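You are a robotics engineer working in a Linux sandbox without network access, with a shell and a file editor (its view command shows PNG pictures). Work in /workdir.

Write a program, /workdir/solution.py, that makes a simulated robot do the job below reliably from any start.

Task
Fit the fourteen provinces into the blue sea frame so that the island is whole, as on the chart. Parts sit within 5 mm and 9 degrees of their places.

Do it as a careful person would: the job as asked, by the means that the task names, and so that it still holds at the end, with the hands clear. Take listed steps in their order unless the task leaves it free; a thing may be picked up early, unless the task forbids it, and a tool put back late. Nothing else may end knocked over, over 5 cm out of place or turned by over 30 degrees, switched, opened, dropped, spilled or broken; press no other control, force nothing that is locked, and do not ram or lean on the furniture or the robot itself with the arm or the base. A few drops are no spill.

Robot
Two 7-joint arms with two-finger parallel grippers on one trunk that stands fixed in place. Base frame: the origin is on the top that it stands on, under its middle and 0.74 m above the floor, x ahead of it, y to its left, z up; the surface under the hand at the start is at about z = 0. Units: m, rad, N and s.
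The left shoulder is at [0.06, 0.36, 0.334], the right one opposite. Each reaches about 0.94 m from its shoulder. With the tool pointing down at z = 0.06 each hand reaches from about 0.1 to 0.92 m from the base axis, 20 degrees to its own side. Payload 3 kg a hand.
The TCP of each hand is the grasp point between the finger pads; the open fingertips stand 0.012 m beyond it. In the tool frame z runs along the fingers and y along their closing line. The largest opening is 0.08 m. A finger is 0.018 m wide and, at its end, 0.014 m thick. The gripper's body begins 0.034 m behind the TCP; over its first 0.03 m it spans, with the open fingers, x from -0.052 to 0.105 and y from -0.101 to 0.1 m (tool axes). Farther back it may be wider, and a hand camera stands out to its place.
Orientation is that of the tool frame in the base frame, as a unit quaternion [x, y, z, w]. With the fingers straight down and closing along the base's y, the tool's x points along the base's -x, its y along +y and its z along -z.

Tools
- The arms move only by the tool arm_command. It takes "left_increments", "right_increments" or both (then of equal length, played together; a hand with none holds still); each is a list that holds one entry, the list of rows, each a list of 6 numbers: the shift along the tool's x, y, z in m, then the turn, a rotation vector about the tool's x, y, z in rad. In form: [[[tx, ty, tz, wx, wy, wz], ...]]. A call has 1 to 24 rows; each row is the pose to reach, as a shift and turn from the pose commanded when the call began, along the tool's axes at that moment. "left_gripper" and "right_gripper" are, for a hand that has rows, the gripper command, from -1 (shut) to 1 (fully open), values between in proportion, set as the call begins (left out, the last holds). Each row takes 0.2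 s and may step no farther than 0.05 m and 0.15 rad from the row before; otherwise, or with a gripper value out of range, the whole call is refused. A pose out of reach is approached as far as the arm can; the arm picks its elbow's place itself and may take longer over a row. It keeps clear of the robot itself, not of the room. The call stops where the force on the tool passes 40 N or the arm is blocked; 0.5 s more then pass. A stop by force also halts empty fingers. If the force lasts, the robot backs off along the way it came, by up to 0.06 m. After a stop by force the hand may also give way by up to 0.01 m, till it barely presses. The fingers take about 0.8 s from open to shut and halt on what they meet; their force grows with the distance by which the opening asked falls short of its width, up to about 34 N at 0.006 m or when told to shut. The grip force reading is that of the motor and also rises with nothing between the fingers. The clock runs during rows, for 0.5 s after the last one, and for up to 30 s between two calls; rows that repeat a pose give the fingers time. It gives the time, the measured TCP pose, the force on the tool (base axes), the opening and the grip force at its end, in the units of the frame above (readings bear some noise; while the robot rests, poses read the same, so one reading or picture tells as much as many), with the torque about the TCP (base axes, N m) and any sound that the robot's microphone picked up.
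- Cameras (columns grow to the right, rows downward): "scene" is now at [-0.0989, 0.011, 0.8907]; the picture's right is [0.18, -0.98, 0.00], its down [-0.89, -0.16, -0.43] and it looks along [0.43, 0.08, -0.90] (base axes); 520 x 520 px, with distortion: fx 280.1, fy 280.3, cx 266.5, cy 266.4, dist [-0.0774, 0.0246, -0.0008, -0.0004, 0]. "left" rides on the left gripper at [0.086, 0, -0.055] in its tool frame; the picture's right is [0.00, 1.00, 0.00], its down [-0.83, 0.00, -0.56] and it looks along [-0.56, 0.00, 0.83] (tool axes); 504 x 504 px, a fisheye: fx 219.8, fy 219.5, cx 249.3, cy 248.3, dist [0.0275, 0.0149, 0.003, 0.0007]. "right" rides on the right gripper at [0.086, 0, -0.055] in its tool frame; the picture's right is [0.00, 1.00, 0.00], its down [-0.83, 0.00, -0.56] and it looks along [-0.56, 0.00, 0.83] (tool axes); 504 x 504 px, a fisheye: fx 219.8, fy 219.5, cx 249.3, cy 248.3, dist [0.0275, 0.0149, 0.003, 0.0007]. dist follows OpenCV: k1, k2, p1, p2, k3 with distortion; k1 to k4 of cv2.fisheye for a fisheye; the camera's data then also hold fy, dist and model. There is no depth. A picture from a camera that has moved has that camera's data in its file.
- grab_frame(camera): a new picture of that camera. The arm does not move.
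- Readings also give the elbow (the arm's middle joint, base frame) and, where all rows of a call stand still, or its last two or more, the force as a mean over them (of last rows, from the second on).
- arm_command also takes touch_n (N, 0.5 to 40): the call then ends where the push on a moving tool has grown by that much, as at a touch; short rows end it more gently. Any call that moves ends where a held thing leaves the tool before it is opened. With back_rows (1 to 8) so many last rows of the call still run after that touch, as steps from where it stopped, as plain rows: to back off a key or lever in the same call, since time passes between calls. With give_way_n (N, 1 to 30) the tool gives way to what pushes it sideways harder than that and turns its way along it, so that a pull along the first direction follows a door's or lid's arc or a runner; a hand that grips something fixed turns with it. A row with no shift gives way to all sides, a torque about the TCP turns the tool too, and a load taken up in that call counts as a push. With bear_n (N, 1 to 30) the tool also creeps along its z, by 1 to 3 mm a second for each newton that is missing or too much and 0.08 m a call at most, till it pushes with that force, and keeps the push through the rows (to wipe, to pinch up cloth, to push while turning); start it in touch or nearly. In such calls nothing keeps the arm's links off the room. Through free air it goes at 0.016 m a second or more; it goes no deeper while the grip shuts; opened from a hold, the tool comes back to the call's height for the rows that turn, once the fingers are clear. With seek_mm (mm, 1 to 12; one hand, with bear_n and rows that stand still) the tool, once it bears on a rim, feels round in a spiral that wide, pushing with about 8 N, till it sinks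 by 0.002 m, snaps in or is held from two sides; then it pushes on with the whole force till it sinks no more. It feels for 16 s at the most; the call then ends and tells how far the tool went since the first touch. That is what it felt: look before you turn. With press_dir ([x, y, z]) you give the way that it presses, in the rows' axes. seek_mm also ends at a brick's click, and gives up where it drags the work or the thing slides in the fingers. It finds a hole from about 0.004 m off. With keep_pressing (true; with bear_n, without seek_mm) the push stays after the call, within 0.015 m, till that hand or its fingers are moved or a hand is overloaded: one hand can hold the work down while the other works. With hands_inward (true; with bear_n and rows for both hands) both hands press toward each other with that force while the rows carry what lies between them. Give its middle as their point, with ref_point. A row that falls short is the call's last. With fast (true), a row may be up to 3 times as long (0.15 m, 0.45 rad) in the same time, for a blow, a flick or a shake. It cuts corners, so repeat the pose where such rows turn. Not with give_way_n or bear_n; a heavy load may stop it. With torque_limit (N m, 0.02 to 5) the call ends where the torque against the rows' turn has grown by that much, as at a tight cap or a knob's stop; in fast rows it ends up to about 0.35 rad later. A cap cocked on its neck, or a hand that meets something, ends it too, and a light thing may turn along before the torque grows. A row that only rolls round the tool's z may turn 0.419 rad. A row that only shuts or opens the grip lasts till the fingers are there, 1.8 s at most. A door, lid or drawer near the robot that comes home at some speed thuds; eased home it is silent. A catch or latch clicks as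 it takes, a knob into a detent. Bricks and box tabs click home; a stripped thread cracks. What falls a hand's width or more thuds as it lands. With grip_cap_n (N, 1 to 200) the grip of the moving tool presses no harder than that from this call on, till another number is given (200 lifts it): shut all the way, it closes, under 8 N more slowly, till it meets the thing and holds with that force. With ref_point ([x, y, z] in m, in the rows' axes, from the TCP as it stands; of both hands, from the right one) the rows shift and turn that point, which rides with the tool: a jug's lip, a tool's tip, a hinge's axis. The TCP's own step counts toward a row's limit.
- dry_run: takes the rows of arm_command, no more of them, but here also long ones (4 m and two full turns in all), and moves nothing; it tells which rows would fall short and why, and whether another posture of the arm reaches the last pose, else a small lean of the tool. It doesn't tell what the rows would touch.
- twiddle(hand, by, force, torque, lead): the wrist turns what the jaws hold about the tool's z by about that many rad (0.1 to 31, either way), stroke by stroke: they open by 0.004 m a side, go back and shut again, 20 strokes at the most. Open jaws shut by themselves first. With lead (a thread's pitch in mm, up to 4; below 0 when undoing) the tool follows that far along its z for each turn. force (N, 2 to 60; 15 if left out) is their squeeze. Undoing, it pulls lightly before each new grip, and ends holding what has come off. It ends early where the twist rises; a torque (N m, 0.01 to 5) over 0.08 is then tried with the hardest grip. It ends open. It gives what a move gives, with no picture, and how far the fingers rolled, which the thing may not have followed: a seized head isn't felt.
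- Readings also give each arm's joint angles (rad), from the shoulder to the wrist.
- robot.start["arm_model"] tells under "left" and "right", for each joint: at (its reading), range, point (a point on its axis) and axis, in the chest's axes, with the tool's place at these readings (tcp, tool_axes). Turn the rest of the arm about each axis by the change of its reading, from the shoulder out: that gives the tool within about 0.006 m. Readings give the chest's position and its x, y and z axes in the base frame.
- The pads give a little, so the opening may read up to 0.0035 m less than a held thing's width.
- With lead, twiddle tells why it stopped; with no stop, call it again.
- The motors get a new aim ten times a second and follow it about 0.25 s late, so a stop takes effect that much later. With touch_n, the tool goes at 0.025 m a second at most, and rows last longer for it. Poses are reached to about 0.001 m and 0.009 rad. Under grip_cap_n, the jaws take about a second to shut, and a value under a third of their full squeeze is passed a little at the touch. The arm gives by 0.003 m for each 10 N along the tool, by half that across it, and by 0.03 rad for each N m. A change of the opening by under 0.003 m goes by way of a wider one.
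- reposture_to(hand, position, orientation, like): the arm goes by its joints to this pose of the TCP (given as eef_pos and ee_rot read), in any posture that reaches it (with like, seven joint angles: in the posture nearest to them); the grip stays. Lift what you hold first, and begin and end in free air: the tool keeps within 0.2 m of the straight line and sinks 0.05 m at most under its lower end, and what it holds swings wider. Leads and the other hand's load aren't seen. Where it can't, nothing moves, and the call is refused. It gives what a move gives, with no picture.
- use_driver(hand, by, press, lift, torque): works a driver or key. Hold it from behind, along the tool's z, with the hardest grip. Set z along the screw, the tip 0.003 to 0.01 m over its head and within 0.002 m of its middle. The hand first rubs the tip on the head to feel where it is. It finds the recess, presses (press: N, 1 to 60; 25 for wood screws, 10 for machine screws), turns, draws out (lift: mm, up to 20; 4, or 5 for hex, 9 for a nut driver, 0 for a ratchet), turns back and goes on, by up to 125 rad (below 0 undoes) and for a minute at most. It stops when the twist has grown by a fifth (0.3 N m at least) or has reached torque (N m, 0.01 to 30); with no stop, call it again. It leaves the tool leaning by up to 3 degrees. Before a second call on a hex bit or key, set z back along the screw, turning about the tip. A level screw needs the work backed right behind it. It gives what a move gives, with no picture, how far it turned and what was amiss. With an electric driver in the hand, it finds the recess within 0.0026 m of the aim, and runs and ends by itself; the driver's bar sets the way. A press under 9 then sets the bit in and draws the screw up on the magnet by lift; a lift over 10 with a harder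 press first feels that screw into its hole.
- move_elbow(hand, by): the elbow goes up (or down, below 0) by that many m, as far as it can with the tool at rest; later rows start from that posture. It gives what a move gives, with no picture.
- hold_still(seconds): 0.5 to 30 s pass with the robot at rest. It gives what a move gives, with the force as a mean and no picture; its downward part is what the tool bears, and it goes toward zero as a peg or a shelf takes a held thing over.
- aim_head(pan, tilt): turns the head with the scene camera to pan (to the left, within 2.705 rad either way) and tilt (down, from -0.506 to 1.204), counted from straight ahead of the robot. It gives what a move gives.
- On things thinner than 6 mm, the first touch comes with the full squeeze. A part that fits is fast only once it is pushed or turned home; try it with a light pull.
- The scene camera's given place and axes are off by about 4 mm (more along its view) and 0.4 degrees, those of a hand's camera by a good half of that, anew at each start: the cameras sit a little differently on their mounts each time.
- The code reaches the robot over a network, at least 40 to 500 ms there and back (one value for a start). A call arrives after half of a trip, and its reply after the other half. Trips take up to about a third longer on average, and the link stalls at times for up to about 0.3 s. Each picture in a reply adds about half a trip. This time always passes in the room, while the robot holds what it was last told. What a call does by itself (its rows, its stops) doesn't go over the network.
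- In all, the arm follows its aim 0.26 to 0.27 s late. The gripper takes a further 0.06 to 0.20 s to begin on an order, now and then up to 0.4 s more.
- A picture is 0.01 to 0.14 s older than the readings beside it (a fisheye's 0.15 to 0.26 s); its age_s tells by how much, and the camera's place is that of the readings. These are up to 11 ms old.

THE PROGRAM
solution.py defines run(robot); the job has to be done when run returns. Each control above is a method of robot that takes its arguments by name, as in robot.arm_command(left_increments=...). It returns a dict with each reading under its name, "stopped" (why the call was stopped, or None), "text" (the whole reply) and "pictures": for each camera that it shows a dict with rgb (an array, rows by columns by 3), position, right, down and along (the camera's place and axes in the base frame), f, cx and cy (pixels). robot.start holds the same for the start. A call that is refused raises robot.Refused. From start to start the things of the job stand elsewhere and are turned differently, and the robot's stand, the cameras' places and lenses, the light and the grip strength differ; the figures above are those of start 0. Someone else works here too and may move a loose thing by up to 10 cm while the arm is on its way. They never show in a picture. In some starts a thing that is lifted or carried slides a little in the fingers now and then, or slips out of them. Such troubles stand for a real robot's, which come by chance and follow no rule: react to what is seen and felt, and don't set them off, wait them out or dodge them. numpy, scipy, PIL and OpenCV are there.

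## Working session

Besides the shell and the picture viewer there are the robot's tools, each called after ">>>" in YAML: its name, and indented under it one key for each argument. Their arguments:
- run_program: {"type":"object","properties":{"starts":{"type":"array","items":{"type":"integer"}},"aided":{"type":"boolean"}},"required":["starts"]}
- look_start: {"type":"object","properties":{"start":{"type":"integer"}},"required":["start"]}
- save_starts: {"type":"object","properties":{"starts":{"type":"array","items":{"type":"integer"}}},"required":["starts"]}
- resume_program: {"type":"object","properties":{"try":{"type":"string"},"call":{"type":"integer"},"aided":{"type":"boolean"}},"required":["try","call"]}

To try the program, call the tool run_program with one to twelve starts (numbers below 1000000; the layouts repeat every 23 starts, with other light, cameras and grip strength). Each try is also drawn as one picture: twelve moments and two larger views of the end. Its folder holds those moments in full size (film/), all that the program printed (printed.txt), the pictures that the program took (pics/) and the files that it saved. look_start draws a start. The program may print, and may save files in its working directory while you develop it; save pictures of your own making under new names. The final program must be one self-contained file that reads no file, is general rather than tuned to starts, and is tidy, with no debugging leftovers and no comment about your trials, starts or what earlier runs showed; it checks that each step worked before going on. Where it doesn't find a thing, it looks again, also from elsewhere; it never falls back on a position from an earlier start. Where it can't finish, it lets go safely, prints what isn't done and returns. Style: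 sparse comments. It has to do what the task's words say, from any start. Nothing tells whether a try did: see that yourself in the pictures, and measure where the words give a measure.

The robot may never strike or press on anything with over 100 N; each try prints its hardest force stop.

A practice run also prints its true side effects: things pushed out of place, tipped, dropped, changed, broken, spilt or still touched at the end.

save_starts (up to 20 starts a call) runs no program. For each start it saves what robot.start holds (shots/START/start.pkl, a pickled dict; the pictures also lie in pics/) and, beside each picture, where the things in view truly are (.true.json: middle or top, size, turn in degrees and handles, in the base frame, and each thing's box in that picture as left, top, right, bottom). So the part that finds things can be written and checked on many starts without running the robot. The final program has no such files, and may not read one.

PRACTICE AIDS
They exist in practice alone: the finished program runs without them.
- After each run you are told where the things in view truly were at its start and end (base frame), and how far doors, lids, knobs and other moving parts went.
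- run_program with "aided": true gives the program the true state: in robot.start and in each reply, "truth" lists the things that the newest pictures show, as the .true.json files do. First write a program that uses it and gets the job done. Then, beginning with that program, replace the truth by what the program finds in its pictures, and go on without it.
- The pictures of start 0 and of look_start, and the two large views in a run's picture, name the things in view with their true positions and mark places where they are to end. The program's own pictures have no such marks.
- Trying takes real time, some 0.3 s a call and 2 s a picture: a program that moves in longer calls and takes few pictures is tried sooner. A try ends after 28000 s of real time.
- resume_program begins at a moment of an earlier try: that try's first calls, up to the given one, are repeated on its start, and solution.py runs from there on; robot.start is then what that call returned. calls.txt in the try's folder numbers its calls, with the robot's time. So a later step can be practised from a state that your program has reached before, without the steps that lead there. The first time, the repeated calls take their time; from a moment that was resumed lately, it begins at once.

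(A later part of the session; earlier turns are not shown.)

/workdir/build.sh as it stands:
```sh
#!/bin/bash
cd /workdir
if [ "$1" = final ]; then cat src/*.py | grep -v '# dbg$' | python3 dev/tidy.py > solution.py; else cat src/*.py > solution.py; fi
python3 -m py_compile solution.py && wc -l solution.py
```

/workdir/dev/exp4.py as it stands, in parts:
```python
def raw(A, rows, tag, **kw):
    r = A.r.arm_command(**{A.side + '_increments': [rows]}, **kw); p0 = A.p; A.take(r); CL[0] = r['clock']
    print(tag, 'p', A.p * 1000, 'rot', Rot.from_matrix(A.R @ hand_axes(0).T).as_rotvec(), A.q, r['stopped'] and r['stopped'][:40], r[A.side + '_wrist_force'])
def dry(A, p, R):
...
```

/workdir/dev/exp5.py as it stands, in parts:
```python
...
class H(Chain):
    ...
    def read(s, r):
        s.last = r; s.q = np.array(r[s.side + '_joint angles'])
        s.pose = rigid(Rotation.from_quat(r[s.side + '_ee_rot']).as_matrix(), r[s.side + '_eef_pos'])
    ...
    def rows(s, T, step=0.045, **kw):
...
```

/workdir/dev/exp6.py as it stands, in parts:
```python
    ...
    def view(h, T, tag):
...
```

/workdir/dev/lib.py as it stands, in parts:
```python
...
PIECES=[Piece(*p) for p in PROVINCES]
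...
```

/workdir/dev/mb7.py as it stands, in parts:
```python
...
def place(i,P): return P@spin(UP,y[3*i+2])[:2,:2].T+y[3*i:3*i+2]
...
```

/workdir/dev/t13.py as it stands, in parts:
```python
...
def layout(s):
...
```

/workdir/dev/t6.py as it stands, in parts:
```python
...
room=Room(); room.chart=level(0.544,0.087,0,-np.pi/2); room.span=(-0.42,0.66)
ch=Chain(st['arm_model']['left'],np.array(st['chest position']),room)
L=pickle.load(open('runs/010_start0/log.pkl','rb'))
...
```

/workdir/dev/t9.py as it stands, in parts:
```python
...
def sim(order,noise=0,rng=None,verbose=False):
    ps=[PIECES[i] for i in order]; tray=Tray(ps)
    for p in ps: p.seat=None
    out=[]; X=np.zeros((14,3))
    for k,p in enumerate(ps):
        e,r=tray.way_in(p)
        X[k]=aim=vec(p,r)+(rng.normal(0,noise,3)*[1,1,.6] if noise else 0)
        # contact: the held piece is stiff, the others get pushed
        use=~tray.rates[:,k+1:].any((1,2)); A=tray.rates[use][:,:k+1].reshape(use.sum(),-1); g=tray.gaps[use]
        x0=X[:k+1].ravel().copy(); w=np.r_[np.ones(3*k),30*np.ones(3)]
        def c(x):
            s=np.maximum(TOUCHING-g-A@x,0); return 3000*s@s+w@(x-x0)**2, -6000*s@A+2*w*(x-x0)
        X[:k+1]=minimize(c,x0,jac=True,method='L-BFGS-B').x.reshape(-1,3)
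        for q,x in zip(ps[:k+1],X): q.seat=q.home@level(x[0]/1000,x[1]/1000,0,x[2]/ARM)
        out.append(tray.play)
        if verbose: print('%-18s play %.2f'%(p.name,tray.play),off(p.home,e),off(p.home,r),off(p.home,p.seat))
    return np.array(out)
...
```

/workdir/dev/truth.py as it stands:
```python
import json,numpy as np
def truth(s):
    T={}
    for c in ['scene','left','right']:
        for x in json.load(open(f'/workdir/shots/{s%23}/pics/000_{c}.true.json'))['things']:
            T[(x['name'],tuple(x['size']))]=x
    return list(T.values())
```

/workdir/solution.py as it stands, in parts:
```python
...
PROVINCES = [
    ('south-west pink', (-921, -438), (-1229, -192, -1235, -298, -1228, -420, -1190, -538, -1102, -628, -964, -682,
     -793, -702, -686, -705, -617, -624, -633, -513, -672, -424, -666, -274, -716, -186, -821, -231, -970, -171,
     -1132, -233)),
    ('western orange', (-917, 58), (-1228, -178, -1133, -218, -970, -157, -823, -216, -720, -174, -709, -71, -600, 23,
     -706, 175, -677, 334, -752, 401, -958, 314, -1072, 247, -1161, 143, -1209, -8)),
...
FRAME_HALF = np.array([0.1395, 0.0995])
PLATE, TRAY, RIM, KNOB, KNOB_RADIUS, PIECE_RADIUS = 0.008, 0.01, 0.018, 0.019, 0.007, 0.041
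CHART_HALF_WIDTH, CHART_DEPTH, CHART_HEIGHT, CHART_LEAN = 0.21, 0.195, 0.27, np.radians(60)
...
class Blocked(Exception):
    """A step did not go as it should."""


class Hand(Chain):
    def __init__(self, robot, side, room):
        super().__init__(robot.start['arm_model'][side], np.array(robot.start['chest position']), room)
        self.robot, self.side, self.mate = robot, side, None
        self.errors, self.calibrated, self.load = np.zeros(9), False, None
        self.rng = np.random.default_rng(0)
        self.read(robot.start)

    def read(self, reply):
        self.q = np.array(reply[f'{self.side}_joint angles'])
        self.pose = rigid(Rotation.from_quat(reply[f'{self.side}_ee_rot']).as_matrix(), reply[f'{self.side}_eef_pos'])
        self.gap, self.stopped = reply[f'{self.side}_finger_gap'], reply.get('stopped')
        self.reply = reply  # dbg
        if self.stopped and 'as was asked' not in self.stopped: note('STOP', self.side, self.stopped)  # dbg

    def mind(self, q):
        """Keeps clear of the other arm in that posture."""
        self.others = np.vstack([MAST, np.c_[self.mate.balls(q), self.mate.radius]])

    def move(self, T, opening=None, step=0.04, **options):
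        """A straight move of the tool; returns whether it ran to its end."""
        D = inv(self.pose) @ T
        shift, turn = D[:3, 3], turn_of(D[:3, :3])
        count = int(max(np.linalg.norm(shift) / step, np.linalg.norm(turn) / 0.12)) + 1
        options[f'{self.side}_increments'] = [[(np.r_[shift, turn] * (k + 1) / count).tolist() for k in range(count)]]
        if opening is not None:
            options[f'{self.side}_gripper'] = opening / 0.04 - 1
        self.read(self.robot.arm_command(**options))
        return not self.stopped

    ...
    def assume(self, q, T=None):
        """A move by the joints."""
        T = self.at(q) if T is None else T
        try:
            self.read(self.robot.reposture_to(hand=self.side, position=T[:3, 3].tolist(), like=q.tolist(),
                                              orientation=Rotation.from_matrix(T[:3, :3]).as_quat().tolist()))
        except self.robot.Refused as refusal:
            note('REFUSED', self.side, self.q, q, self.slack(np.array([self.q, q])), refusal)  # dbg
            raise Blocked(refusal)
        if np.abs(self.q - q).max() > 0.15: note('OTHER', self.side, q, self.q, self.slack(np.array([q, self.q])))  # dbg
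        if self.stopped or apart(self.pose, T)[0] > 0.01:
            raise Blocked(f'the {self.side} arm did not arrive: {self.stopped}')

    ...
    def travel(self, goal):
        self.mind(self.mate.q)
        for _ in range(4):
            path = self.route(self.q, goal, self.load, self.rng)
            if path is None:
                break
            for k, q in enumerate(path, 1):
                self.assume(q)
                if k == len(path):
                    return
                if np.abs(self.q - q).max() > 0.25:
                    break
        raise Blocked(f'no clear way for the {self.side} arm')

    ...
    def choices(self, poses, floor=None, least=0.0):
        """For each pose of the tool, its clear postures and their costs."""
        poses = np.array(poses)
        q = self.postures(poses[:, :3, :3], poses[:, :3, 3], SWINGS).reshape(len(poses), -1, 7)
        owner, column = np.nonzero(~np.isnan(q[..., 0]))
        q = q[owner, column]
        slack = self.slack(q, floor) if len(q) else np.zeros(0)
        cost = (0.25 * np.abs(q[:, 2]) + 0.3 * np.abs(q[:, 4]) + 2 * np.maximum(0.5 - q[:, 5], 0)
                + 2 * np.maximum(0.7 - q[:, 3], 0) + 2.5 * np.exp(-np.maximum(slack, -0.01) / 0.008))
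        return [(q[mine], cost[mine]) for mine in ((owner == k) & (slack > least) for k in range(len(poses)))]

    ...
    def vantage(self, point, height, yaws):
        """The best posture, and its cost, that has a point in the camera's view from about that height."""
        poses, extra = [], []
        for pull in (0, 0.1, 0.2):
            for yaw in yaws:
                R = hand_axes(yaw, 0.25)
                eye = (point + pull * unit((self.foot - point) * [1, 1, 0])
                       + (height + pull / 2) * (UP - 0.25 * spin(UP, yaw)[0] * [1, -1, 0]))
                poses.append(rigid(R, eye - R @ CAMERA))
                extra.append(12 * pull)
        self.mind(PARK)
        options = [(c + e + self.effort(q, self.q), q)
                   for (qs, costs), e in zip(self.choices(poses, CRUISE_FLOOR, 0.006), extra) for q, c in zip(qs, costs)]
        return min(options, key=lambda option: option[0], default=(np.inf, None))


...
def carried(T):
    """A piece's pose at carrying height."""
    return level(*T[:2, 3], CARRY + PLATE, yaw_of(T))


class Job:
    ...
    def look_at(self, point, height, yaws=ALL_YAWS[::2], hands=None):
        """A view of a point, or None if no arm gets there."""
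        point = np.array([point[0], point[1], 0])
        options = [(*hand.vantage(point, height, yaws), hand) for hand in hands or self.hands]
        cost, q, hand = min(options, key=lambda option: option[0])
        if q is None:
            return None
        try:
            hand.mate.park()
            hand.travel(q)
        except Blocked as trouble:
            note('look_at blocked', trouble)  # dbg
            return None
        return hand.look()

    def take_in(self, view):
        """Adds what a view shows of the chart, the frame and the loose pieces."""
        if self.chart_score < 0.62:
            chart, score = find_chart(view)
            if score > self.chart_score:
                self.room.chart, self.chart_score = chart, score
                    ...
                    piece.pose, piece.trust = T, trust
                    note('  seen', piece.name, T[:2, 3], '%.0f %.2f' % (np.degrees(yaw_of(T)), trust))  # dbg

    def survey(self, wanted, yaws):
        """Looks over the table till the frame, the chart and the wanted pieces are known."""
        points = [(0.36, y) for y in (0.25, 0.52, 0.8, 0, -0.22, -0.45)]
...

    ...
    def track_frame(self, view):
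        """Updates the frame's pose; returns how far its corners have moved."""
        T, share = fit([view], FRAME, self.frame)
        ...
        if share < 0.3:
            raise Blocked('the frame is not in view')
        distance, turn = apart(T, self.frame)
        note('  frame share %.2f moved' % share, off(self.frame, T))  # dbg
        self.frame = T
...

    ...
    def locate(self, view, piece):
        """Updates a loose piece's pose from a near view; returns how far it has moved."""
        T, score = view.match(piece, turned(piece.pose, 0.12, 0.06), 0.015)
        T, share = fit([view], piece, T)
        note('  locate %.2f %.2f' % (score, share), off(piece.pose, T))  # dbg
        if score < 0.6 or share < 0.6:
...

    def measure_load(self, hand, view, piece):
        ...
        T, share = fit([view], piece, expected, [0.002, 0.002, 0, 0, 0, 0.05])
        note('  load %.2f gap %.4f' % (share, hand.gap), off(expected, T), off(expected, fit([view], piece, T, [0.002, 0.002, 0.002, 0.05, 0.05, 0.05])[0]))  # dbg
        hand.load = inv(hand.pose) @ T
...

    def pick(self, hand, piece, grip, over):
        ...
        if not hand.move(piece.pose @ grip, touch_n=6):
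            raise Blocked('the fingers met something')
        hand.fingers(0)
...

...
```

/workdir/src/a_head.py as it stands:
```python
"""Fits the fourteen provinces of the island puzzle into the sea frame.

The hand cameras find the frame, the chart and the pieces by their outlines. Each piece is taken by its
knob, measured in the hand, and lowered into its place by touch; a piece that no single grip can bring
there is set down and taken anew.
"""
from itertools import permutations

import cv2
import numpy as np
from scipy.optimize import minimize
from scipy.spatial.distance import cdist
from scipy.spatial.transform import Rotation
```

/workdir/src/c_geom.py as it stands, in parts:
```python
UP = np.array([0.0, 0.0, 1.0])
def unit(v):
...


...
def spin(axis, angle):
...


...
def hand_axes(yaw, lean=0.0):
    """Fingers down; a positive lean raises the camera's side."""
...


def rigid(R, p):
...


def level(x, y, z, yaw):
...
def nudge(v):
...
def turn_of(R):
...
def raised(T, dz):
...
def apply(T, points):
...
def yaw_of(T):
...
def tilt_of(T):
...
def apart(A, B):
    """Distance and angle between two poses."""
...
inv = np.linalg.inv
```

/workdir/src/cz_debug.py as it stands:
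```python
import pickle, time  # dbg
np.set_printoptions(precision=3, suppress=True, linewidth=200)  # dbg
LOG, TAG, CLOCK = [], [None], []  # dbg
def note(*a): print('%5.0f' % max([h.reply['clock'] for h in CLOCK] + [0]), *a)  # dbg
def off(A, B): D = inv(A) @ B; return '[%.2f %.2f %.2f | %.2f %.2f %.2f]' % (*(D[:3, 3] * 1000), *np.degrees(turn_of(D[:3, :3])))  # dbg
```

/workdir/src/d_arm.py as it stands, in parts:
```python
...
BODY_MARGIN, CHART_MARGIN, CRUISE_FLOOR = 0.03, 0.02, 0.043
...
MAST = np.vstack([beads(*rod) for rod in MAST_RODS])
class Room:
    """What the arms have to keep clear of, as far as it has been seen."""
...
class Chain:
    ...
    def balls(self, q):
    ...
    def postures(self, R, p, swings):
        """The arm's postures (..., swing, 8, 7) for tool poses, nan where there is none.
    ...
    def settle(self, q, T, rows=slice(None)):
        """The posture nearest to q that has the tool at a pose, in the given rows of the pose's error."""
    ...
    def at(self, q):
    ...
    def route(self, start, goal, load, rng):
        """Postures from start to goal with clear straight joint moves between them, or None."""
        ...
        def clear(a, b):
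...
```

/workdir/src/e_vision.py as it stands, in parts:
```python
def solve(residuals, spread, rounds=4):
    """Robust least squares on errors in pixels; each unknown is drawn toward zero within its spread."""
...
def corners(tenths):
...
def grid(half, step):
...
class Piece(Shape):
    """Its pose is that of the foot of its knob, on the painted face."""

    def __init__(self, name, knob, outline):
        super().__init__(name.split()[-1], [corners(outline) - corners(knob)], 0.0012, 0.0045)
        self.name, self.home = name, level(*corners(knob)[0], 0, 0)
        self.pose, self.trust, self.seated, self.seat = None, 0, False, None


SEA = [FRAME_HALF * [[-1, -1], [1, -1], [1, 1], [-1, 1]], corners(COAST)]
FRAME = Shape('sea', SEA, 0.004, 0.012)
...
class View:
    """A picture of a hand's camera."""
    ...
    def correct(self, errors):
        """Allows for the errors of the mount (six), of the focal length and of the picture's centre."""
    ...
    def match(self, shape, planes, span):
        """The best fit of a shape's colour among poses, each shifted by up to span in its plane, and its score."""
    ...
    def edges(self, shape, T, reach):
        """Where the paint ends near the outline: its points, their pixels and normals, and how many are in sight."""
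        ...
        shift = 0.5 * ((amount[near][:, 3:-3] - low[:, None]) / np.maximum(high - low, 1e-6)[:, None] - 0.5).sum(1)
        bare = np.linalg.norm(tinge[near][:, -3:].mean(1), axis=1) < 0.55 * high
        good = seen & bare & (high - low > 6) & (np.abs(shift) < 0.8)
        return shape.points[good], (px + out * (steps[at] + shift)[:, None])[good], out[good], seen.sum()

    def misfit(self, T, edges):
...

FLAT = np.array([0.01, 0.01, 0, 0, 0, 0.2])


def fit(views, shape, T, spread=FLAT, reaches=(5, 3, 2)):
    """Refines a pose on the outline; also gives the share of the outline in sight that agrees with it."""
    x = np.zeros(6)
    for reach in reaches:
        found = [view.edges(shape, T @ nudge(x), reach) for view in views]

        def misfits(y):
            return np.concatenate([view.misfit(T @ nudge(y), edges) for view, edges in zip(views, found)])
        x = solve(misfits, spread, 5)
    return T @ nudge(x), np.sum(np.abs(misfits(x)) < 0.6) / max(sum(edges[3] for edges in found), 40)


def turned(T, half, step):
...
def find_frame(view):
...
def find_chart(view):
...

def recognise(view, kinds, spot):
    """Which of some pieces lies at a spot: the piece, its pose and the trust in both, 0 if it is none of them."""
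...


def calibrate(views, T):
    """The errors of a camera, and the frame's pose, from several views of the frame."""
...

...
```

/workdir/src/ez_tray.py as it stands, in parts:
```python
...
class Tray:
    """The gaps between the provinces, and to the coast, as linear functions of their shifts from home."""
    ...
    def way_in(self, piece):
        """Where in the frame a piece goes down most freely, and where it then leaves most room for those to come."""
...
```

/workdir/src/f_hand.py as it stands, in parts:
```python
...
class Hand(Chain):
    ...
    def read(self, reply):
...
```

View /workdir/dev/m0.png

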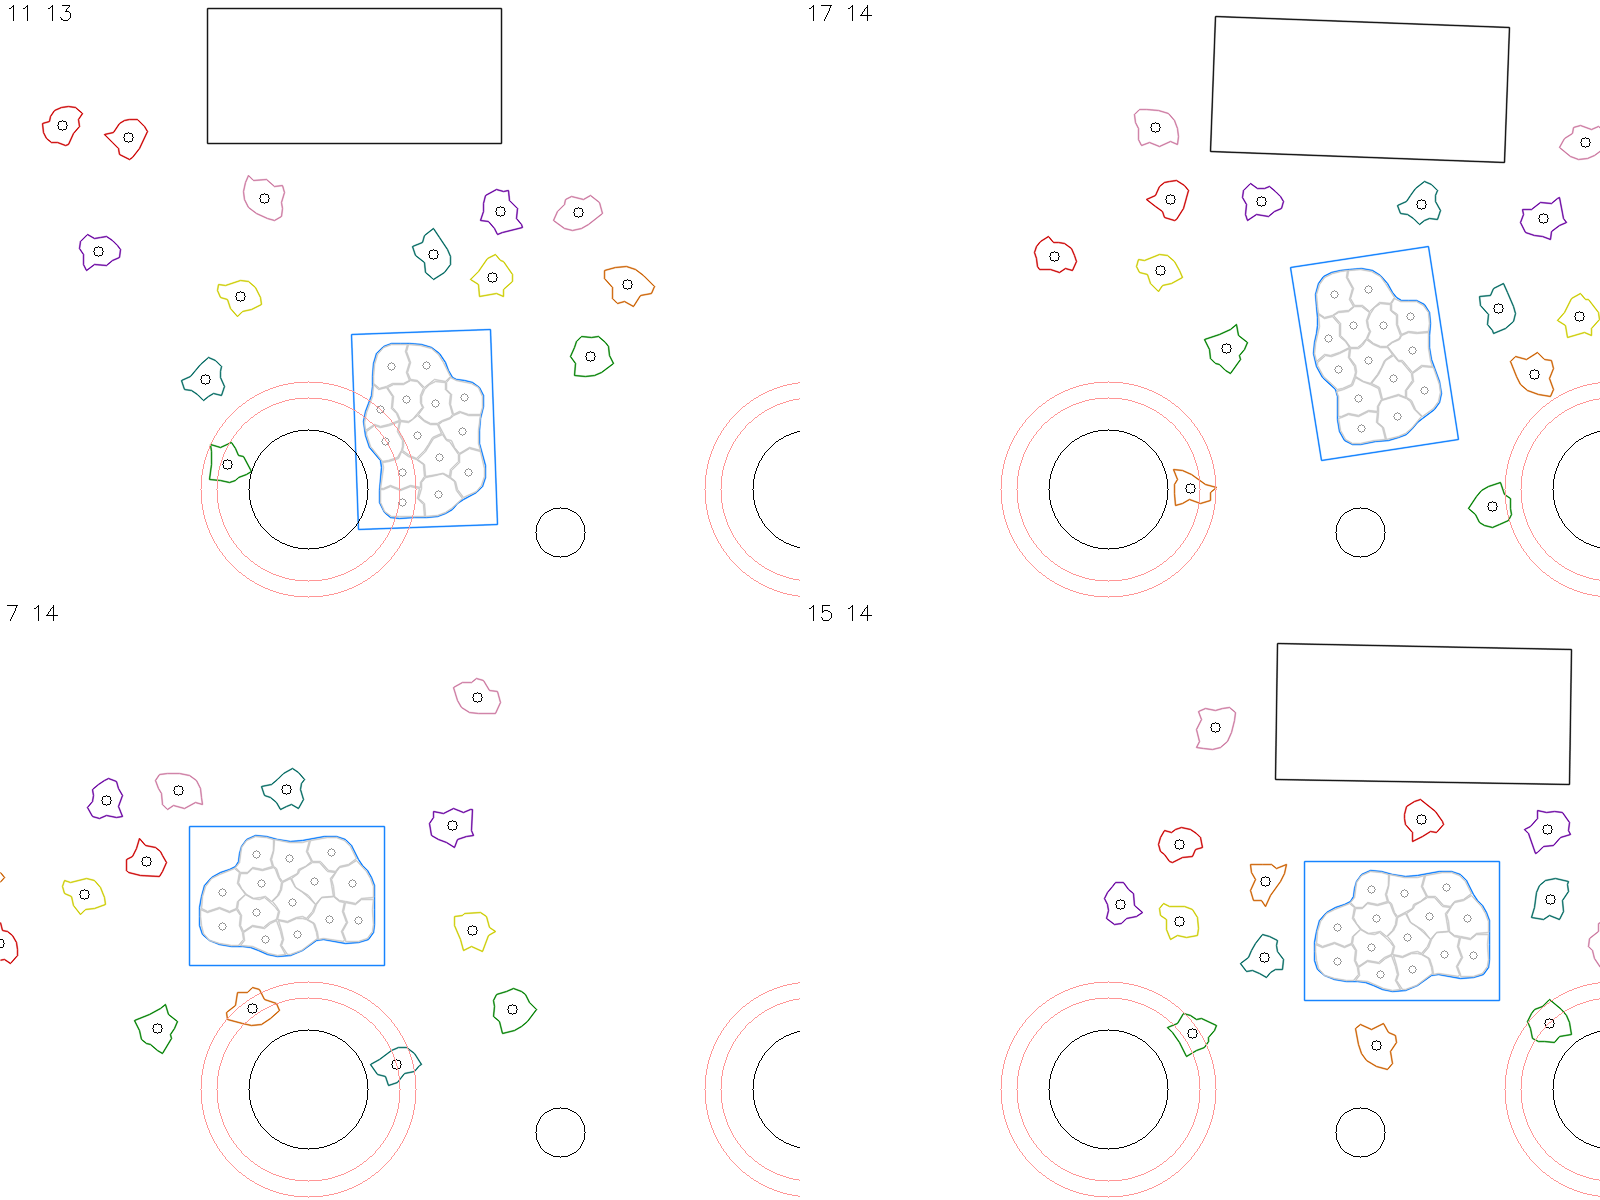

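```bash
cd /workdir && python3 - <<'E'
s=open('src/e_vision.py').read()
s=s.replace("level(*corners(knob)[0], 0, 0)","level(*corners(knob)[0], TRAY + PLATE - RIM, 0)")
s=s.replace("        good = seen & bare","        if MODE[0] == 1: bare = np.abs(low) < 0.55 * high\n        if MODE[0] == 2: bare = low < 0.55 * high\n        good = seen & bare")
s=s.replace('''def fit(views, shape, T, spread=FLAT, reaches=(5, 3, 2)):
    """Refines a pose on the outline; also gives the share of the outline in sight that agrees with it."""
    x = np.zeros(6)
    for reach in reaches:
        found = [view.edges(shape, T @ nudge(x), reach) for view in views]

        def misfits(y):
            return np.concatenate([view.misfit(T @ nudge(y), edges) for view, edges in zip(views, found)])
        x = solve(misfits, spread, 5)
    return T @ nudge(x), np.sum''','''MODE = [0]
def fit(views, shape, T, spread=FLAT, axes=np.eye(4), reaches=(5, 3, 2)):
    """Refines a pose on the outline; also gives the share of the outline in sight that agrees with it."""
    def pose(y):
        return T @ axes @ nudge(y) @ inv(axes)
    x = np.zeros(6)
    for reach in reaches:
        found = [view.edges(shape, pose(x), reach) for view in views]

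        def misfits(y):
            return np.concatenate([view.misfit(pose(y), edges) for view, edges in zip(views, found)])
        x = solve(misfits, spread, 5)
    return pose(x), np.sum''')
open('src/e_vision.py','w').write(s)
E
cat > dev/t14.py <<'E'
exec(open('/workdir/dev/lib.py').read())
L=[e for e in pickle.load(open('runs/010_start0/log.pkl','rb')) if e['tag'] and e['tag'][0] in('lifted','over','low')]
P={p.name:p for p in PIECES}
V=[View(e['pic'],e['gap'],e['tool']).correct(e['errors']) for e in L]
for mode in (0,1,2):
  MODE[0]=mode
  for name,sp in (('3',[.002,.002,0,0,0,.05]),('4',[.002,.002,.002,0,0,.05]),('5',[.002,.002,.002,0,.05,.05]),('xfix',[0,.002,.002,0,.0,.05])):
    R=[];S=[]
    for e,v in zip(L,V):
        p=P[e['tag'][1]]
        if e['tag'][0]=='lifted': load=e['load']; R.append([])
        B=level(0,0,0.014,yaw_of(inv(load)@np.diag([-1,1,-1,1.])))
        T0=e['tool']@load
        T,s=fit([v],p,T0,sp,B); D=inv(T0@B)@T@B
        R[-1].append(np.r_[D[:3,3]*1000,np.degrees(turn_of(D[:3,:3]))]); S.append(s)
    R=np.array(R); ok=[i for i in range(len(R)) if L[3*i]['tag'][1] not in('inland red','eastern purple')]
    print(mode,name,'share %.2f min %.2f'%(np.mean(S),min(S)),'low-over',(R[ok,2]-R[ok,1]).std(0).round(2),'over-lifted',np.median(np.abs(R[:,1]-R[:,0]),0).round(2),'lifted',R[:,0].mean(0).round(2),R[:,0].std(0).round(2))
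E
python3 dev/t14.py
```

```text
0 3 share 0.77 min 0.38 low-over [0.21 0.28 0.   0.   0.   0.32] over-lifted [0.39 0.38 0.   0.   0.   0.37] lifted [ 0.38  0.04  0.    0.   -0.   -0.01] [0.35 0.83 0.   0.   0.   0.39]
0 4 share 0.79 min 0.46 low-over [0.35 0.26 0.51 0.   0.   0.25] over-lifted [0.33 0.52 0.41 0.   0.   0.22] lifted [ 0.17  0.05  0.17  0.    0.   -0.02] [0.35 0.83 0.5  0.   0.   0.47]
0 5 share 0.80 min 0.45 low-over [0.35 0.24 0.37 0.   1.09 0.2 ] over-lifted [0.34 0.42 0.39 0.   1.06 0.28] lifted [0.24 0.05 0.12 0.   0.51 0.01] [0.38 0.82 0.3  0.   0.66 0.53]
0 xfix share 0.75 min 0.29 low-over [0.   0.27 1.72 0.   0.   0.39] over-lifted [0.   0.49 0.44 0.   0.   0.29] lifted [-0.    0.05  0.51  0.   -0.    0.06] [0.   0.83 0.7  0.   0.   0.48]
1 3 share 0.79 min 0.37 low-over [0.2  0.26 0.   0.   0.   0.3 ] over-lifted [0.39 0.38 0.   0.   0.   0.41] lifted [ 0.38  0.02  0.    0.   -0.   -0.05] [0.35 0.82 0.   0.   0.   0.42]
1 4 share 0.81 min 0.47 low-over [0.26 0.25 0.46 0.   0.   0.18] over-lifted [0.33 0.47 0.33 0.   0.   0.2 ] lifted [ 0.16  0.03  0.16 -0.    0.   -0.05] [0.37 0.83 0.54 0.   0.   0.51]
1 5 share 0.82 min 0.47 low-over [0.29 0.23 0.29 0.   1.02 0.17] over-lifted [0.3  0.39 0.54 0.   1.03 0.27] lifted [ 0.24  0.05  0.15  0.    0.46 -0.02] [0.36 0.82 0.35 0.   0.59 0.52]
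1 xfix share 0.77 min 0.29 low-over [0.   0.25 1.72 0.   0.   0.39] over-lifted [0.   0.49 0.44 0.   0.   0.4 ] lifted [-0.    0.05  0.5   0.   -0.    0.05] [0.   0.82 0.69 0.   0.   0.5 ]
2 3 share 0.81 min 0.34 low-over [0.2  0.29 0.   0.   0.   0.48] over-lifted [0.35 0.43 0.   0.   0.   0.28] lifted [ 0.37  0.02  0.    0.   -0.   -0.06] [0.35 0.81 0.   0.   0.   0.43]
2 4 share 0.84 min 0.50 low-over [0.35 0.27 0.57 0.   0.   0.39] over-lifted [0.33 0.47 0.33 0.   0.   0.23] lifted [ 0.16  0.03  0.17 -0.    0.   -0.03] [0.38 0.83 0.55 0.   0.   0.47]
2 5 share 0.85 min 0.50 low-over [0.33 0.24 0.32 0.   0.98 0.22] over-lifted [0.29 0.41 0.59 0.   0.54 0.27] lifted [0.24 0.05 0.15 0.   0.41 0.  ] [0.36 0.83 0.33 0.   0.6  0.49]
2 xfix share 0.80 min 0.29 low-over [0.   0.28 1.72 0.   0.   0.47] over-lifted [0.   0.47 0.44 0.   0.   0.29] lifted [-0.    0.04  0.4   0.   -0.    0.04] [0.   0.83 0.69 0.   0.   0.5 ]
```

```bash
cd /workdir && cp -r src src_v1 && python3 - <<'E'
s=open('src/e_vision.py').read()
s=s.replace("""        bare = np.linalg.norm(tinge[near][:, -3:].mean(1), axis=1) < 0.55 * high
        if MODE[0] == 1: bare = np.abs(low) < 0.55 * high
        if MODE[0] == 2: bare = low < 0.55 * high
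        good = seen & bare & (high""","""        good = seen & (np.abs(low) < 0.55 * high) & (high""").replace("MODE = [0]\n","")
s=s.replace('''"""Its pose is that of the foot of its knob, on the painted face."""''','''"""Its pose is that of the foot of its knob, on the painted face; home and seat are in the frame's axes."""''')
s=s.replace("self.pose, self.trust, self.seated, self.seat = None, 0, False, None","self.pose, self.trust, self.seat, self.failed = None, 0, None, []")
old=s[s.index('def recognise'):s.index('def calibrate')]
new='''def find_aslant(view, piece, T):
    """The pose of a piece near T that may lie on top of others, its score and its share."""
    ray, slopes = (view.eye - T[:3, 3]) / (view.eye[2] - T[2, 3]), np.arange(8) * np.pi / 4
    tilts = [np.eye(3)] + [spin([np.cos(a), np.sin(a), 0], tilt) for a in slopes for tilt in (0.2, 0.45)]
    planes = [rigid(tilt @ spin(UP, yaw_of(T) + turn), T[:3, 3] + ray * (height - T[2, 3]))
              for height in PLATE + np.arange(4) * 0.009 for tilt in tilts for turn in grid(0.1, 0.1)]
    T, score = view.match(piece, planes, 0.015)
    T, share = fit([view], piece, T, LOOSE)
    return T, score, share


def recognise(view, kinds, spot):
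    """Which of some pieces lies at a spot: the piece, its pose and the trust in both, 0 if it is none of them."""
    results = []
    for piece in kinds:
        T, score = view.match(piece, turned(level(*spot, 0), np.pi, 0.12), 0.012)
        results.append((score, piece, T))
    score, piece, T = max(results, key=lambda result: result[0])
    T, share = fit([view], piece, T)
    return piece, T, score * share if share > 0.65 and score > 0.42 else 0


'''
s=s.replace(old,new).replace("FLAT = np.array([0.01, 0.01, 0, 0, 0, 0.2])","FLAT, LOOSE = np.array([0.01, 0.01, 0, 0, 0, 0.2]), np.array([0.005, 0.005, 0.003, 0.1, 0.1, 0.1])")
open('src/e_vision.py','w').write(s)
E
cat > src/f_hand.py <<'E'

PARK = np.array([-1.57, -0.4, 0, 2.3, 0, 1.24, 0])
CAMERA = np.array([0.086, 0, -0.055])
SWINGS = np.array([0, 0.12, -0.12, 0.35, -0.35, 0.7, -0.7, 1.1, -1.1, 1.6, -1.6, 2.2, -2.2, 2.7, -2.7, np.pi])


class Blocked(Exception):
    """A step did not go as it should."""


class Hand(Chain):
    """An arm with its gripper and camera; load is the pose of the held piece in the tool's axes."""

    def __init__(self, robot, side, room):
        super().__init__(robot.start['arm_model'][side], np.array(robot.start['chest position']), room)
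        self.robot, self.side, self.mate = robot, side, None
        self.errors, self.calibrated, self.load = np.zeros(9), False, None
        self.rng = np.random.default_rng(0)
        self.read(robot.start)
        self.opening = self.gap

    def read(self, reply):
        self.q, self.force, self.torque, position = (np.array(reply[f'{self.side}_{name}'])
                                                     for name in ('joint angles', 'wrist_force', 'torque', 'eef_pos'))
        self.pose = rigid(Rotation.from_quat(reply[f'{self.side}_ee_rot']).as_matrix(), position)
        self.gap, self.stopped = reply[f'{self.side}_finger_gap'], reply.get('stopped')
        self.reply = reply  # dbg
        if self.stopped and 'as was asked' not in self.stopped: note('STOP', self.side, self.pose[:3, 3], self.gap, self.stopped)  # dbg
        if 'sound' in reply.get('text', '') or 'heard' in reply.get('text', ''): note('SOUND', [l for l in reply['text'].split('\n') if 'sound' in l or 'heard' in l])  # dbg

    def holds(self):
        return self.load is not None and self.gap > 0.007

    def mind(self, q):
        """Keeps clear of the other arm in that posture."""
        self.others = np.vstack([MAST, np.c_[self.mate.balls(q), self.mate.radius]])

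    def move(self, T, step=0.02, **options):
        """A straight move of the tool; returns whether it ran to its end."""
        D = inv(self.pose) @ T
        shift, turn = D[:3, 3], turn_of(D[:3, :3])
        count = min(int(max(np.linalg.norm(shift) / step, np.linalg.norm(turn) / 0.12)) + 1, 24)
        options[f'{self.side}_increments'] = [[(np.r_[shift, turn] * (k + 1) / count).tolist() for k in range(count)]]
        self.read(self.robot.arm_command(**options))
        return not self.stopped

    def fingers(self, opening):
        if opening != self.opening:
            self.opening = opening
            self.move(self.pose, **{f'{self.side}_gripper': opening / 0.04 - 1})

    def rise(self, height):
        if self.pose[2, 3] < height:
            self.move(raised(self.pose, height - self.pose[2, 3]))

    def assume(self, q, T=None):
        """A move by the joints."""
        T = self.at(q) if T is None else T
        try:
            self.read(self.robot.reposture_to(hand=self.side, position=T[:3, 3].tolist(), like=q.tolist(),
                                              orientation=Rotation.from_matrix(T[:3, :3]).as_quat().tolist()))
        except self.robot.Refused as refusal:
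            note('REFUSED', self.side, T[:3, 3], self.q, q, self.slack(np.array([self.q, q])), refusal)  # dbg
            raise Blocked(f'the {self.side} arm cannot get there: {refusal}')
        if np.abs(self.q - q).max() > 0.4: note('OTHER', self.side, q, self.q, self.slack(np.array([q, self.q])))  # dbg
        if self.stopped or apart(self.pose, T)[0] > 0.01:
            raise Blocked(f'the {self.side} arm did not arrive: {self.stopped}')

    def posture_at(self, T, least=-0.012):
        q = self.settle(self.q, T)
        if q is None or self.slack(q[None])[0] < least:
            raise Blocked(f'the {self.side} arm has no room')
        return q

    def shift(self, T):
        """A short move by the joints, which is more exact than one by rows."""
        self.assume(self.posture_at(T), T)

    def put(self, T):
        """Brings the load to a pose close by; returns by how much it stays above it."""
        self.shift(T @ inv(self.load))
        return (self.pose @ self.load)[2, 3] - T[2, 3]

    def travel(self, goal):
        self.mind(self.mate.q)
        for _ in range(4):
            path = self.route(self.q, goal, self.load, self.rng)
            if path is None:
                break
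            for k, q in enumerate(path, 1):
                before = self.q
                try:
                    self.assume(q)
                except Blocked:
                    if self.stopped and 'force' in self.stopped:
                        self.assume(before)
                    raise
                if k == len(path):
                    return
                if np.abs(self.q - q).max() > 0.25:
                    break
        raise Blocked(f'no clear way for the {self.side} arm')

    def park(self):
        if np.abs(self.q - PARK).max() > 0.3:
            self.travel(PARK)

    def look(self):
        self.read(self.robot.hold_still(seconds=0.5))
        picture = self.robot.grab_frame(camera=self.side)['pictures'][self.side]
        LOG.append(dict(pic=picture, gap=self.gap, tool=self.pose, errors=self.errors, side=self.side, load=self.load, q=self.q, tag=TAG[0], frame=JOB[0].frame, clock=self.reply['clock']))  # dbg
        return View(picture, self.gap, self.pose).correct(self.errors)

    def choices(self, poses, floor=None, least=0.0):
        """For each pose of the tool, its clear postures and their costs."""
        poses = np.array(poses)
        q = self.postures(poses[:, :3, :3], poses[:, :3, 3], SWINGS).reshape(len(poses), -1, 7)
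        owner, column = np.nonzero(~np.isnan(q[..., 0]))
        q = q[owner, column]
        slack = self.slack(q, floor) if len(q) else np.zeros(0)
        cost = (0.25 * np.abs(q[:, 2]) + 0.3 * np.abs(q[:, 4]) + 2 * np.maximum(0.5 - q[:, 5], 0)
                + 2 * np.maximum(0.7 - q[:, 3], 0) + 2.5 * np.exp(-np.maximum(slack, -0.01) / 0.008))
        return [(q[mine], cost[mine]) for mine in ((owner == k) & (slack > least) for k in range(len(poses)))]

    def effort(self, a, b):
        return np.abs(a - b) @ [0.3, 0.3, 0.3, 0.3, 0.3, 0.3, 0.12]

    def vantage(self, point, height, yaws):
        """The best posture, and its cost, that has a point in the camera's view from about that height."""
        poses, extra = [], []
        for pull in (0, 0.1, 0.2):
            for yaw in yaws:
                R = hand_axes(yaw, 0.25)
                eye = (point + pull * unit((self.foot - point) * [1, 1, 0])
                       + (height + pull / 2) * (UP - 0.25 * spin(UP, yaw)[:, 0]))
                poses.append(rigid(R, eye - R @ CAMERA))
                extra.append(12 * pull)
        self.mind(PARK)
        options = [(c + e + self.effort(q, self.q), q)
                   for (qs, costs), e in zip(self.choices(poses, CRUISE_FLOOR, 0.006), extra) for q, c in zip(qs, costs)]
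        return min(options, key=lambda option: option[0], default=(np.inf, None))

E
cat > src/fz_grips.py <<'E'

ALL_YAWS = np.arange(24) * np.pi / 12
FINGER_ROOM = 0.013
Grip = namedtuple('Grip', 'pose width cost')


def grip_at(yaw, lean, x, y, tips, width, cost):
    """A grip in a thing's axes; x and y count along the turned axes, tips is the height of the fingers' lowest edge."""
    height = tips + 0.012 * np.cos(lean) + 0.009 * abs(np.sin(lean))
    return Grip(rigid(hand_axes(yaw, lean), spin(UP, yaw) @ [x, y, height]), width, cost + 3 * abs(lean))


def knob_grips(leans, out=0.0):
    """Out moves the tool toward the side to which it leans."""
    return [grip_at(yaw, lean, out * np.sign(lean), 0, 0.0025, 2 * KNOB_RADIUS, 150 * out)
            for yaw in ALL_YAWS for lean in leans]


def plate_grips(piece):
    """Grips across the plate, beside the knob, where its edges are parallel enough."""
    grips = []
    for yaw, out in product(ALL_YAWS, (0.008, 0.014, 0.02, 0.026)):
        x, y, _ = (piece.points @ spin(UP, yaw)).T
        halves = [y[np.abs(x + out + offset) < 0.0035] for offset in (-0.0055, 0.0015)]
        if min(map(len, halves)) > 4:
            ends = np.array([[half.min(), half.max()] for half in halves])
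            low, high, taper = ends.min(), ends.max(), np.ptp(ends, axis=0).max()
            if taper < 0.0045 and 0.02 < high - low < 0.066:
                grips.append(grip_at(yaw, -0.35, -out, (low + high) / 2, 0.0017 - PLATE, high - low, 2 + 400 * taper))
    return grips


def rim_grips():
    """Grips on the frame's rim where it is narrowest."""
    grips = []
    for yaw in np.arange(4) * np.pi / 2:
        edge, coast = (outline @ spin(UP, yaw)[:2, :2] for outline in SEA)
        (x, inner), outer = coast[coast[:, 1].argmax()], edge[:, 1].max()
        grips += [grip_at(yaw + turn, 0, sign * x, sign * (inner + outer) / 2, TRAY - RIM + 0.002, outer - inner, 0)
                  for turn, sign in ((0, 1), (np.pi, -1))]
    return grips


# Each set is tried unless an earlier one has given a plan below its cost.
EXACT_GRIPS = [(knob_grips([0]), 2.5), (knob_grips([-0.25, 0.3]), 4.5),
               (knob_grips([-0.25, 0.5, 0.7], 0.004), np.inf)]

E
cat > src/g_job.py <<'E'

HOVER, CARRY = 0.04, 0.05
Plan = namedtuple('Plan', 'cost hand grip over goal')


def carried(T):
    """A piece's pose at carrying height."""
    return level(*T[:2, 3], CARRY + PLATE, yaw_of(T))


def on_table(T):
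    return T[2, 3] < PLATE + 0.001


class Job:
    def __init__(self, robot):
        self.room = Room()
        self.hands = [Hand(robot, side, self.room) for side in ('left', 'right')]
        self.hands[0].mate, self.hands[1].mate = self.hands[::-1]
        self.pieces = [Piece(*province) for province in PROVINCES]
        self.tray = Tray(self.pieces)
        self.frame, self.table, self.chart_score = None, None, 0.45
        self.rng = np.random.default_rng(0)

    def loose(self):
        return [piece for piece in self.pieces if piece.seat is None]

    def on_frame(self, points, margin=0.0):
        return (np.abs(apply(inv(self.frame), points)[..., :2]) < FRAME_HALF + margin).all(-1)

    def knobs(self, but=None):
        poses = [p.pose if p.seat is None else self.frame @ p.seat for p in self.pieces if p is not but]
        return np.reshape([T[:3, 3] + (KNOB - 0.005) * T[:3, 2] for T in poses if T is not None], (-1, 3))

    def is_free(self, points, margin, but):
        """Whether points on the table are that far from the frame and from the other pieces."""
        near = cdist(points[:, :2], self.knobs(but)[:, :2]).min(1, initial=1)
        return ~self.on_frame(points, margin) & (near > margin + PIECE_RADIUS)

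    # Seeing

    def look_at(self, point, height, yaws=ALL_YAWS[::2], hands=None):
        """A view of a point, or None if no arm gets there."""
        point = np.array([point[0], point[1], 0])
        options = [(*hand.vantage(point, height, yaws), hand) for hand in hands or self.hands]
        cost, q, hand = min(options, key=lambda option: option[0])
        if q is None:
            return None
        try:
            hand.mate.park()
            hand.travel(q)
        except Blocked as trouble:
            note('look_at blocked', trouble)  # dbg
            return None
        return hand.look()

    def take_in(self, view):
        """Adds what a view shows of the chart, the frame and the loose pieces on the table."""
        if self.chart_score < 0.62:
            chart, score = find_chart(view)
            if score > self.chart_score:
                self.room.chart, self.chart_score = chart, score
                self.room.wall = chart[0, 3] + CHART_DEPTH + CHART_HALF_WIDTH * abs(chart[0, 0])
                note('chart', chart[:2, 3], np.degrees(yaw_of(chart)), score)  # dbg
        if self.frame is None:
            self.frame = find_frame(view)
            if self.frame is not None: note('frame', self.frame[:2, 3], np.degrees(yaw_of(self.frame)))  # dbg
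        for colour in {piece.colour for piece in self.loose() if piece.trust < 0.55}:
            kinds = [piece for piece in self.pieces if piece.colour == colour]
            for spot in view.spots(colour, PLATE):
                if self.room.chart is not None and self.room.distance(spot) < 0:
                    continue
                if self.frame is not None and self.on_frame(spot):
                    continue
                piece, T, trust = recognise(view, kinds, spot)
                if trust > piece.trust and piece.seat is None:
                    piece.pose, piece.trust = T, trust
                    note('  seen', piece.name, T[:2, 3], '%.0f %.2f' % (np.degrees(yaw_of(T)), trust))  # dbg

    def survey(self, wanted, yaws):
        """Looks over the table till the frame, the chart and the wanted pieces are known."""
        points = [(0.36, y) for y in (0.25, 0.52, 0.8, 0, -0.22, -0.45)]
        points += [(0.17, y) for y in (-0.55, -0.14, 0.14, 0.58, 0.85)] + [(0.55, y) for y in (0.8, 0.5, 0.2, -0.1, -0.4)]
        for point in points:
            if self.frame is not None and self.room.chart is not None and all(p.trust > 0.3 for p in wanted):
                return
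            if self.frame is None or abs(point[1] - self.frame[1, 3]) < 0.6:
                TAG[0] = ('survey', point)  # dbg
                view = self.look_at(point, 0.4 if point[0] > 0.3 else 0.3, yaws)
                note('survey', point, None if view is None else view.eye)  # dbg
                if view:
                    self.take_in(view)

    def find_stray(self, view, piece):
        """Looks around a piece's last pose for it, also aslant or on top of others."""
        T, score = view.match(piece, turned(level(*piece.pose[:2, 3], RIM + 0.005, 0), np.pi, 0.12), 0.12)
        T, score, share = find_aslant(view, piece, T)
        twin = min([apart(T, self.frame @ p.seat)[0] for p in self.pieces if p.colour == piece.colour and p.seat is not None] + [1])
        note('  stray', piece.name, T[:3, 3], 'tilt %.0f score %.2f share %.2f' % (np.degrees(tilt_of(T)), score, share))  # dbg
        if score > 0.45 and share > 0.3 and twin > 0.015 and self.room.distance(T[:3, 3]) > 0:
            piece.pose, piece.trust = T, 0.35

    def find(self, piece):
        """Looks for a piece near its last pose, then on the frame, then all over the table."""
        for spot in [T for T in (piece.pose, self.frame) if T is not None]:
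            for side in (0, np.pi):
                TAG[0] = ('find', piece.name)  # dbg
                view = self.look_at(spot[:3, 3], 0.2, side + grid(1.2, 0.4))
                if view:
                    self.take_in(view)
                    if not piece.trust:
                        piece.pose = spot
                        self.find_stray(view, piece)
                if piece.trust:
                    return
        self.survey([piece], ALL_YAWS[::2])
        if not piece.trust:
            raise Blocked('it is not to be seen')

    def calibrate(self, hand):
        TAG[0] = ('calib',)  # dbg
        views = [self.look_at(self.frame[:3, 3], 0.16, yaw + grid(0.6, 0.3), [hand]) for yaw in np.arange(-1, 3) * np.pi / 2]
        views = [view for view in views if view]
        if views:
            self.track_frame(views[0])
            hand.errors, self.frame = calibrate(views, self.frame)
            hand.calibrated = True
            note('calibrated', hand.side, len(views), hand.errors * 1000, self.frame[:2, 3], np.degrees(yaw_of(self.frame)))  # dbg

    def track_frame(self, view):
        """Updates the frame's pose; returns how far its corners have moved."""
        T, share = fit([view], FRAME, self.frame)
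        if share < 0.5:
            other = view.match(FRAME, turned(self.frame, 0.8, 0.04), 0.13)[0]
            T, share = max((T, share), fit([view], FRAME, other), key=lambda result: result[1])
        if share < 0.25:
            raise Blocked('the frame is not in view')
        distance, turn = apart(T, self.frame)
        note('  frame share %.2f moved' % share, off(self.frame, T))  # dbg
        self.frame = T
        return distance + 0.17 * turn

    def locate(self, view, piece):
        """Updates a loose piece's pose from a near view; returns how far it has moved."""
        T, score = view.match(piece, turned(level(*piece.pose[:2, 3], PLATE, yaw_of(piece.pose)), 0.12, 0.06), 0.02)
        T, share = fit([view], piece, T)
        found = score > 0.5 and share > 0.75 and not self.on_frame(T[:3, 3])
        if not found:
            T, score, share = find_aslant(view, piece, piece.pose)
            found = score > 0.45 and share > 0.3
        note('  locate %.2f %.2f' % (score, share), off(piece.pose, T), T[:3, 3])  # dbg
        if not found:
            piece.trust = 0
            self.take_in(view)
            raise Blocked('it is not where it was')
        (distance, turn), piece.pose = apart(T, piece.pose), T
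        return distance + 0.04 * turn

    def measure_load(self, hand, view, piece):
        """Updates the held piece's pose in the fingers."""
        expected = hand.pose @ hand.load
        jaws = level(0, 0, 0.014, np.arctan2(-hand.load[1, 0], hand.load[1, 1]))
        slid, turning = [0.002, 0.002, 0.002, 0, 0.05, 0.05], [0.002, 0.002, 0, 0, 0, 0.05]
        T, share = fit([view], piece, expected, slid, jaws)
        if share < 0.6:
            other = view.match(piece, turned(expected, 0.6, 0.05), 0.008)[0]
            T, share = max((T, share), fit([view], piece, other, slid, jaws), key=lambda result: result[1])
        D = inv(expected) @ T
        free = T  # dbg
        if abs(D[2, 3]) < 0.001 and tilt_of(D) < 0.045:
            T, share = fit([view], piece, expected @ level(*D[:2, 3], 0, yaw_of(D)), turning)
        note('  load %.2f gap %.4f' % (share, hand.gap), off(expected @ jaws, T @ jaws), off(expected @ jaws, free @ jaws))  # dbg
        if share < 0.3 or not hand.holds():
            raise Blocked('it is not in the fingers as it should be')
        hand.load = inv(hand.pose) @ T

    def watch(self, hand, piece):
        """Measures the frame and the held piece in one picture; returns how far the frame has moved."""
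        view = hand.look()
        self.measure_load(hand, view, piece)
        return self.track_frame(view)

    def track_seats(self, view, near):
        """Updates the seats around a piece."""
        for piece in self.pieces:
            if piece.seat is not None and apart(piece.home, near.home)[0] < 0.08:
                T, share = fit([view], piece, self.frame @ piece.seat, [0.001, 0.001, 0, 0, 0, 0.02], reaches=(3, 2))
                note('    seat %-18s %.2f' % (piece.name, share), off(piece.home, piece.seat), off(piece.home, inv(self.frame) @ T))  # dbg
                if share > 0.45 and apart(T, self.frame @ piece.seat)[0] < 0.0025:
                    piece.seat = inv(self.frame) @ T

    def inspect(self):
        """Looks at the island from two sides; a piece that is not flat in its place counts as loose again."""
        TAG[0] = ('inspect',)  # dbg
        hands = [hand for hand in self.hands if hand.calibrated]
        sights = []
        for side in (0, np.pi):
            view = self.look_at(self.frame[:3, 3], 0.22, side + grid(1.2, 0.3), hands)
            if view:
                self.track_frame(view)
                sights.append(view)
        for piece in [piece for piece in self.pieces if piece.seat is not None]:
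            home = self.frame @ piece.home
            found = [view.match(piece, turned(home, 0.24, 0.04), 0.009) for view in sights]
            T, score = max(found, key=lambda result: result[1], default=(home, 1))
            T, share = fit(sights, piece, T, [0.002, 0.002, 0.003, 0, 0, 0.05]) if sights else (T, 1)
            D = inv(home) @ T
            note('inspect %-18s' % piece.name, np.array([f[1] for f in found]), '%.2f' % share, off(home, T), off(piece.home, piece.seat))  # dbg
            if score < 0.3 or np.hypot(*D[:2, 3]) > 0.0043 or abs(yaw_of(D)) > 0.13 or D[2, 3] > 0.004:
                piece.pose, piece.trust, piece.seat = T, 0.35 * (score > 0.3), None

    # Planning

    def plans(self, start, goals, grips, hands, failed=()):
        """For each grip that brings a thing from start to one of the goals, the best way to do so."""
        for hand in hands:
            hand.mind(PARK)
            usable = [(grip, *first) for grip, first in zip(grips, hand.choices([start @ grip.pose for grip in grips]))
                      if len(first[0])] if grips else []
            for goal in goals if usable else []:
                lasts = hand.choices([goal @ grip.pose for grip, _, _ in usable])
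                for (grip, first, first_cost), (last, last_cost) in zip(usable, lasts):
                    if len(last):
                        cost = ((first_cost + 0.3 * hand.effort(first, hand.q))[:, None] + last_cost
                                + hand.effort(first[:, None], last)).min(1)
                        doubt = sum(3 for other, pose in failed if other is hand and apart(pose, grip.pose)[1] < 0.4)
                        yield Plan(cost.min() + grip.cost + doubt, hand, grip, first[cost.argmin()], goal)

    def plan(self, start, goals, grip_sets, hands, failed=()):
        """The best plan, with the posture that hovers over the start; None if there is none."""
        best = None
        for grips, good in grip_sets:
            for plan in sorted(self.plans(start, goals, grips, hands, failed), key=lambda plan: plan.cost)[:12]:
                over = plan.hand.settle(plan.over, raised(start @ plan.grip.pose, HOVER))
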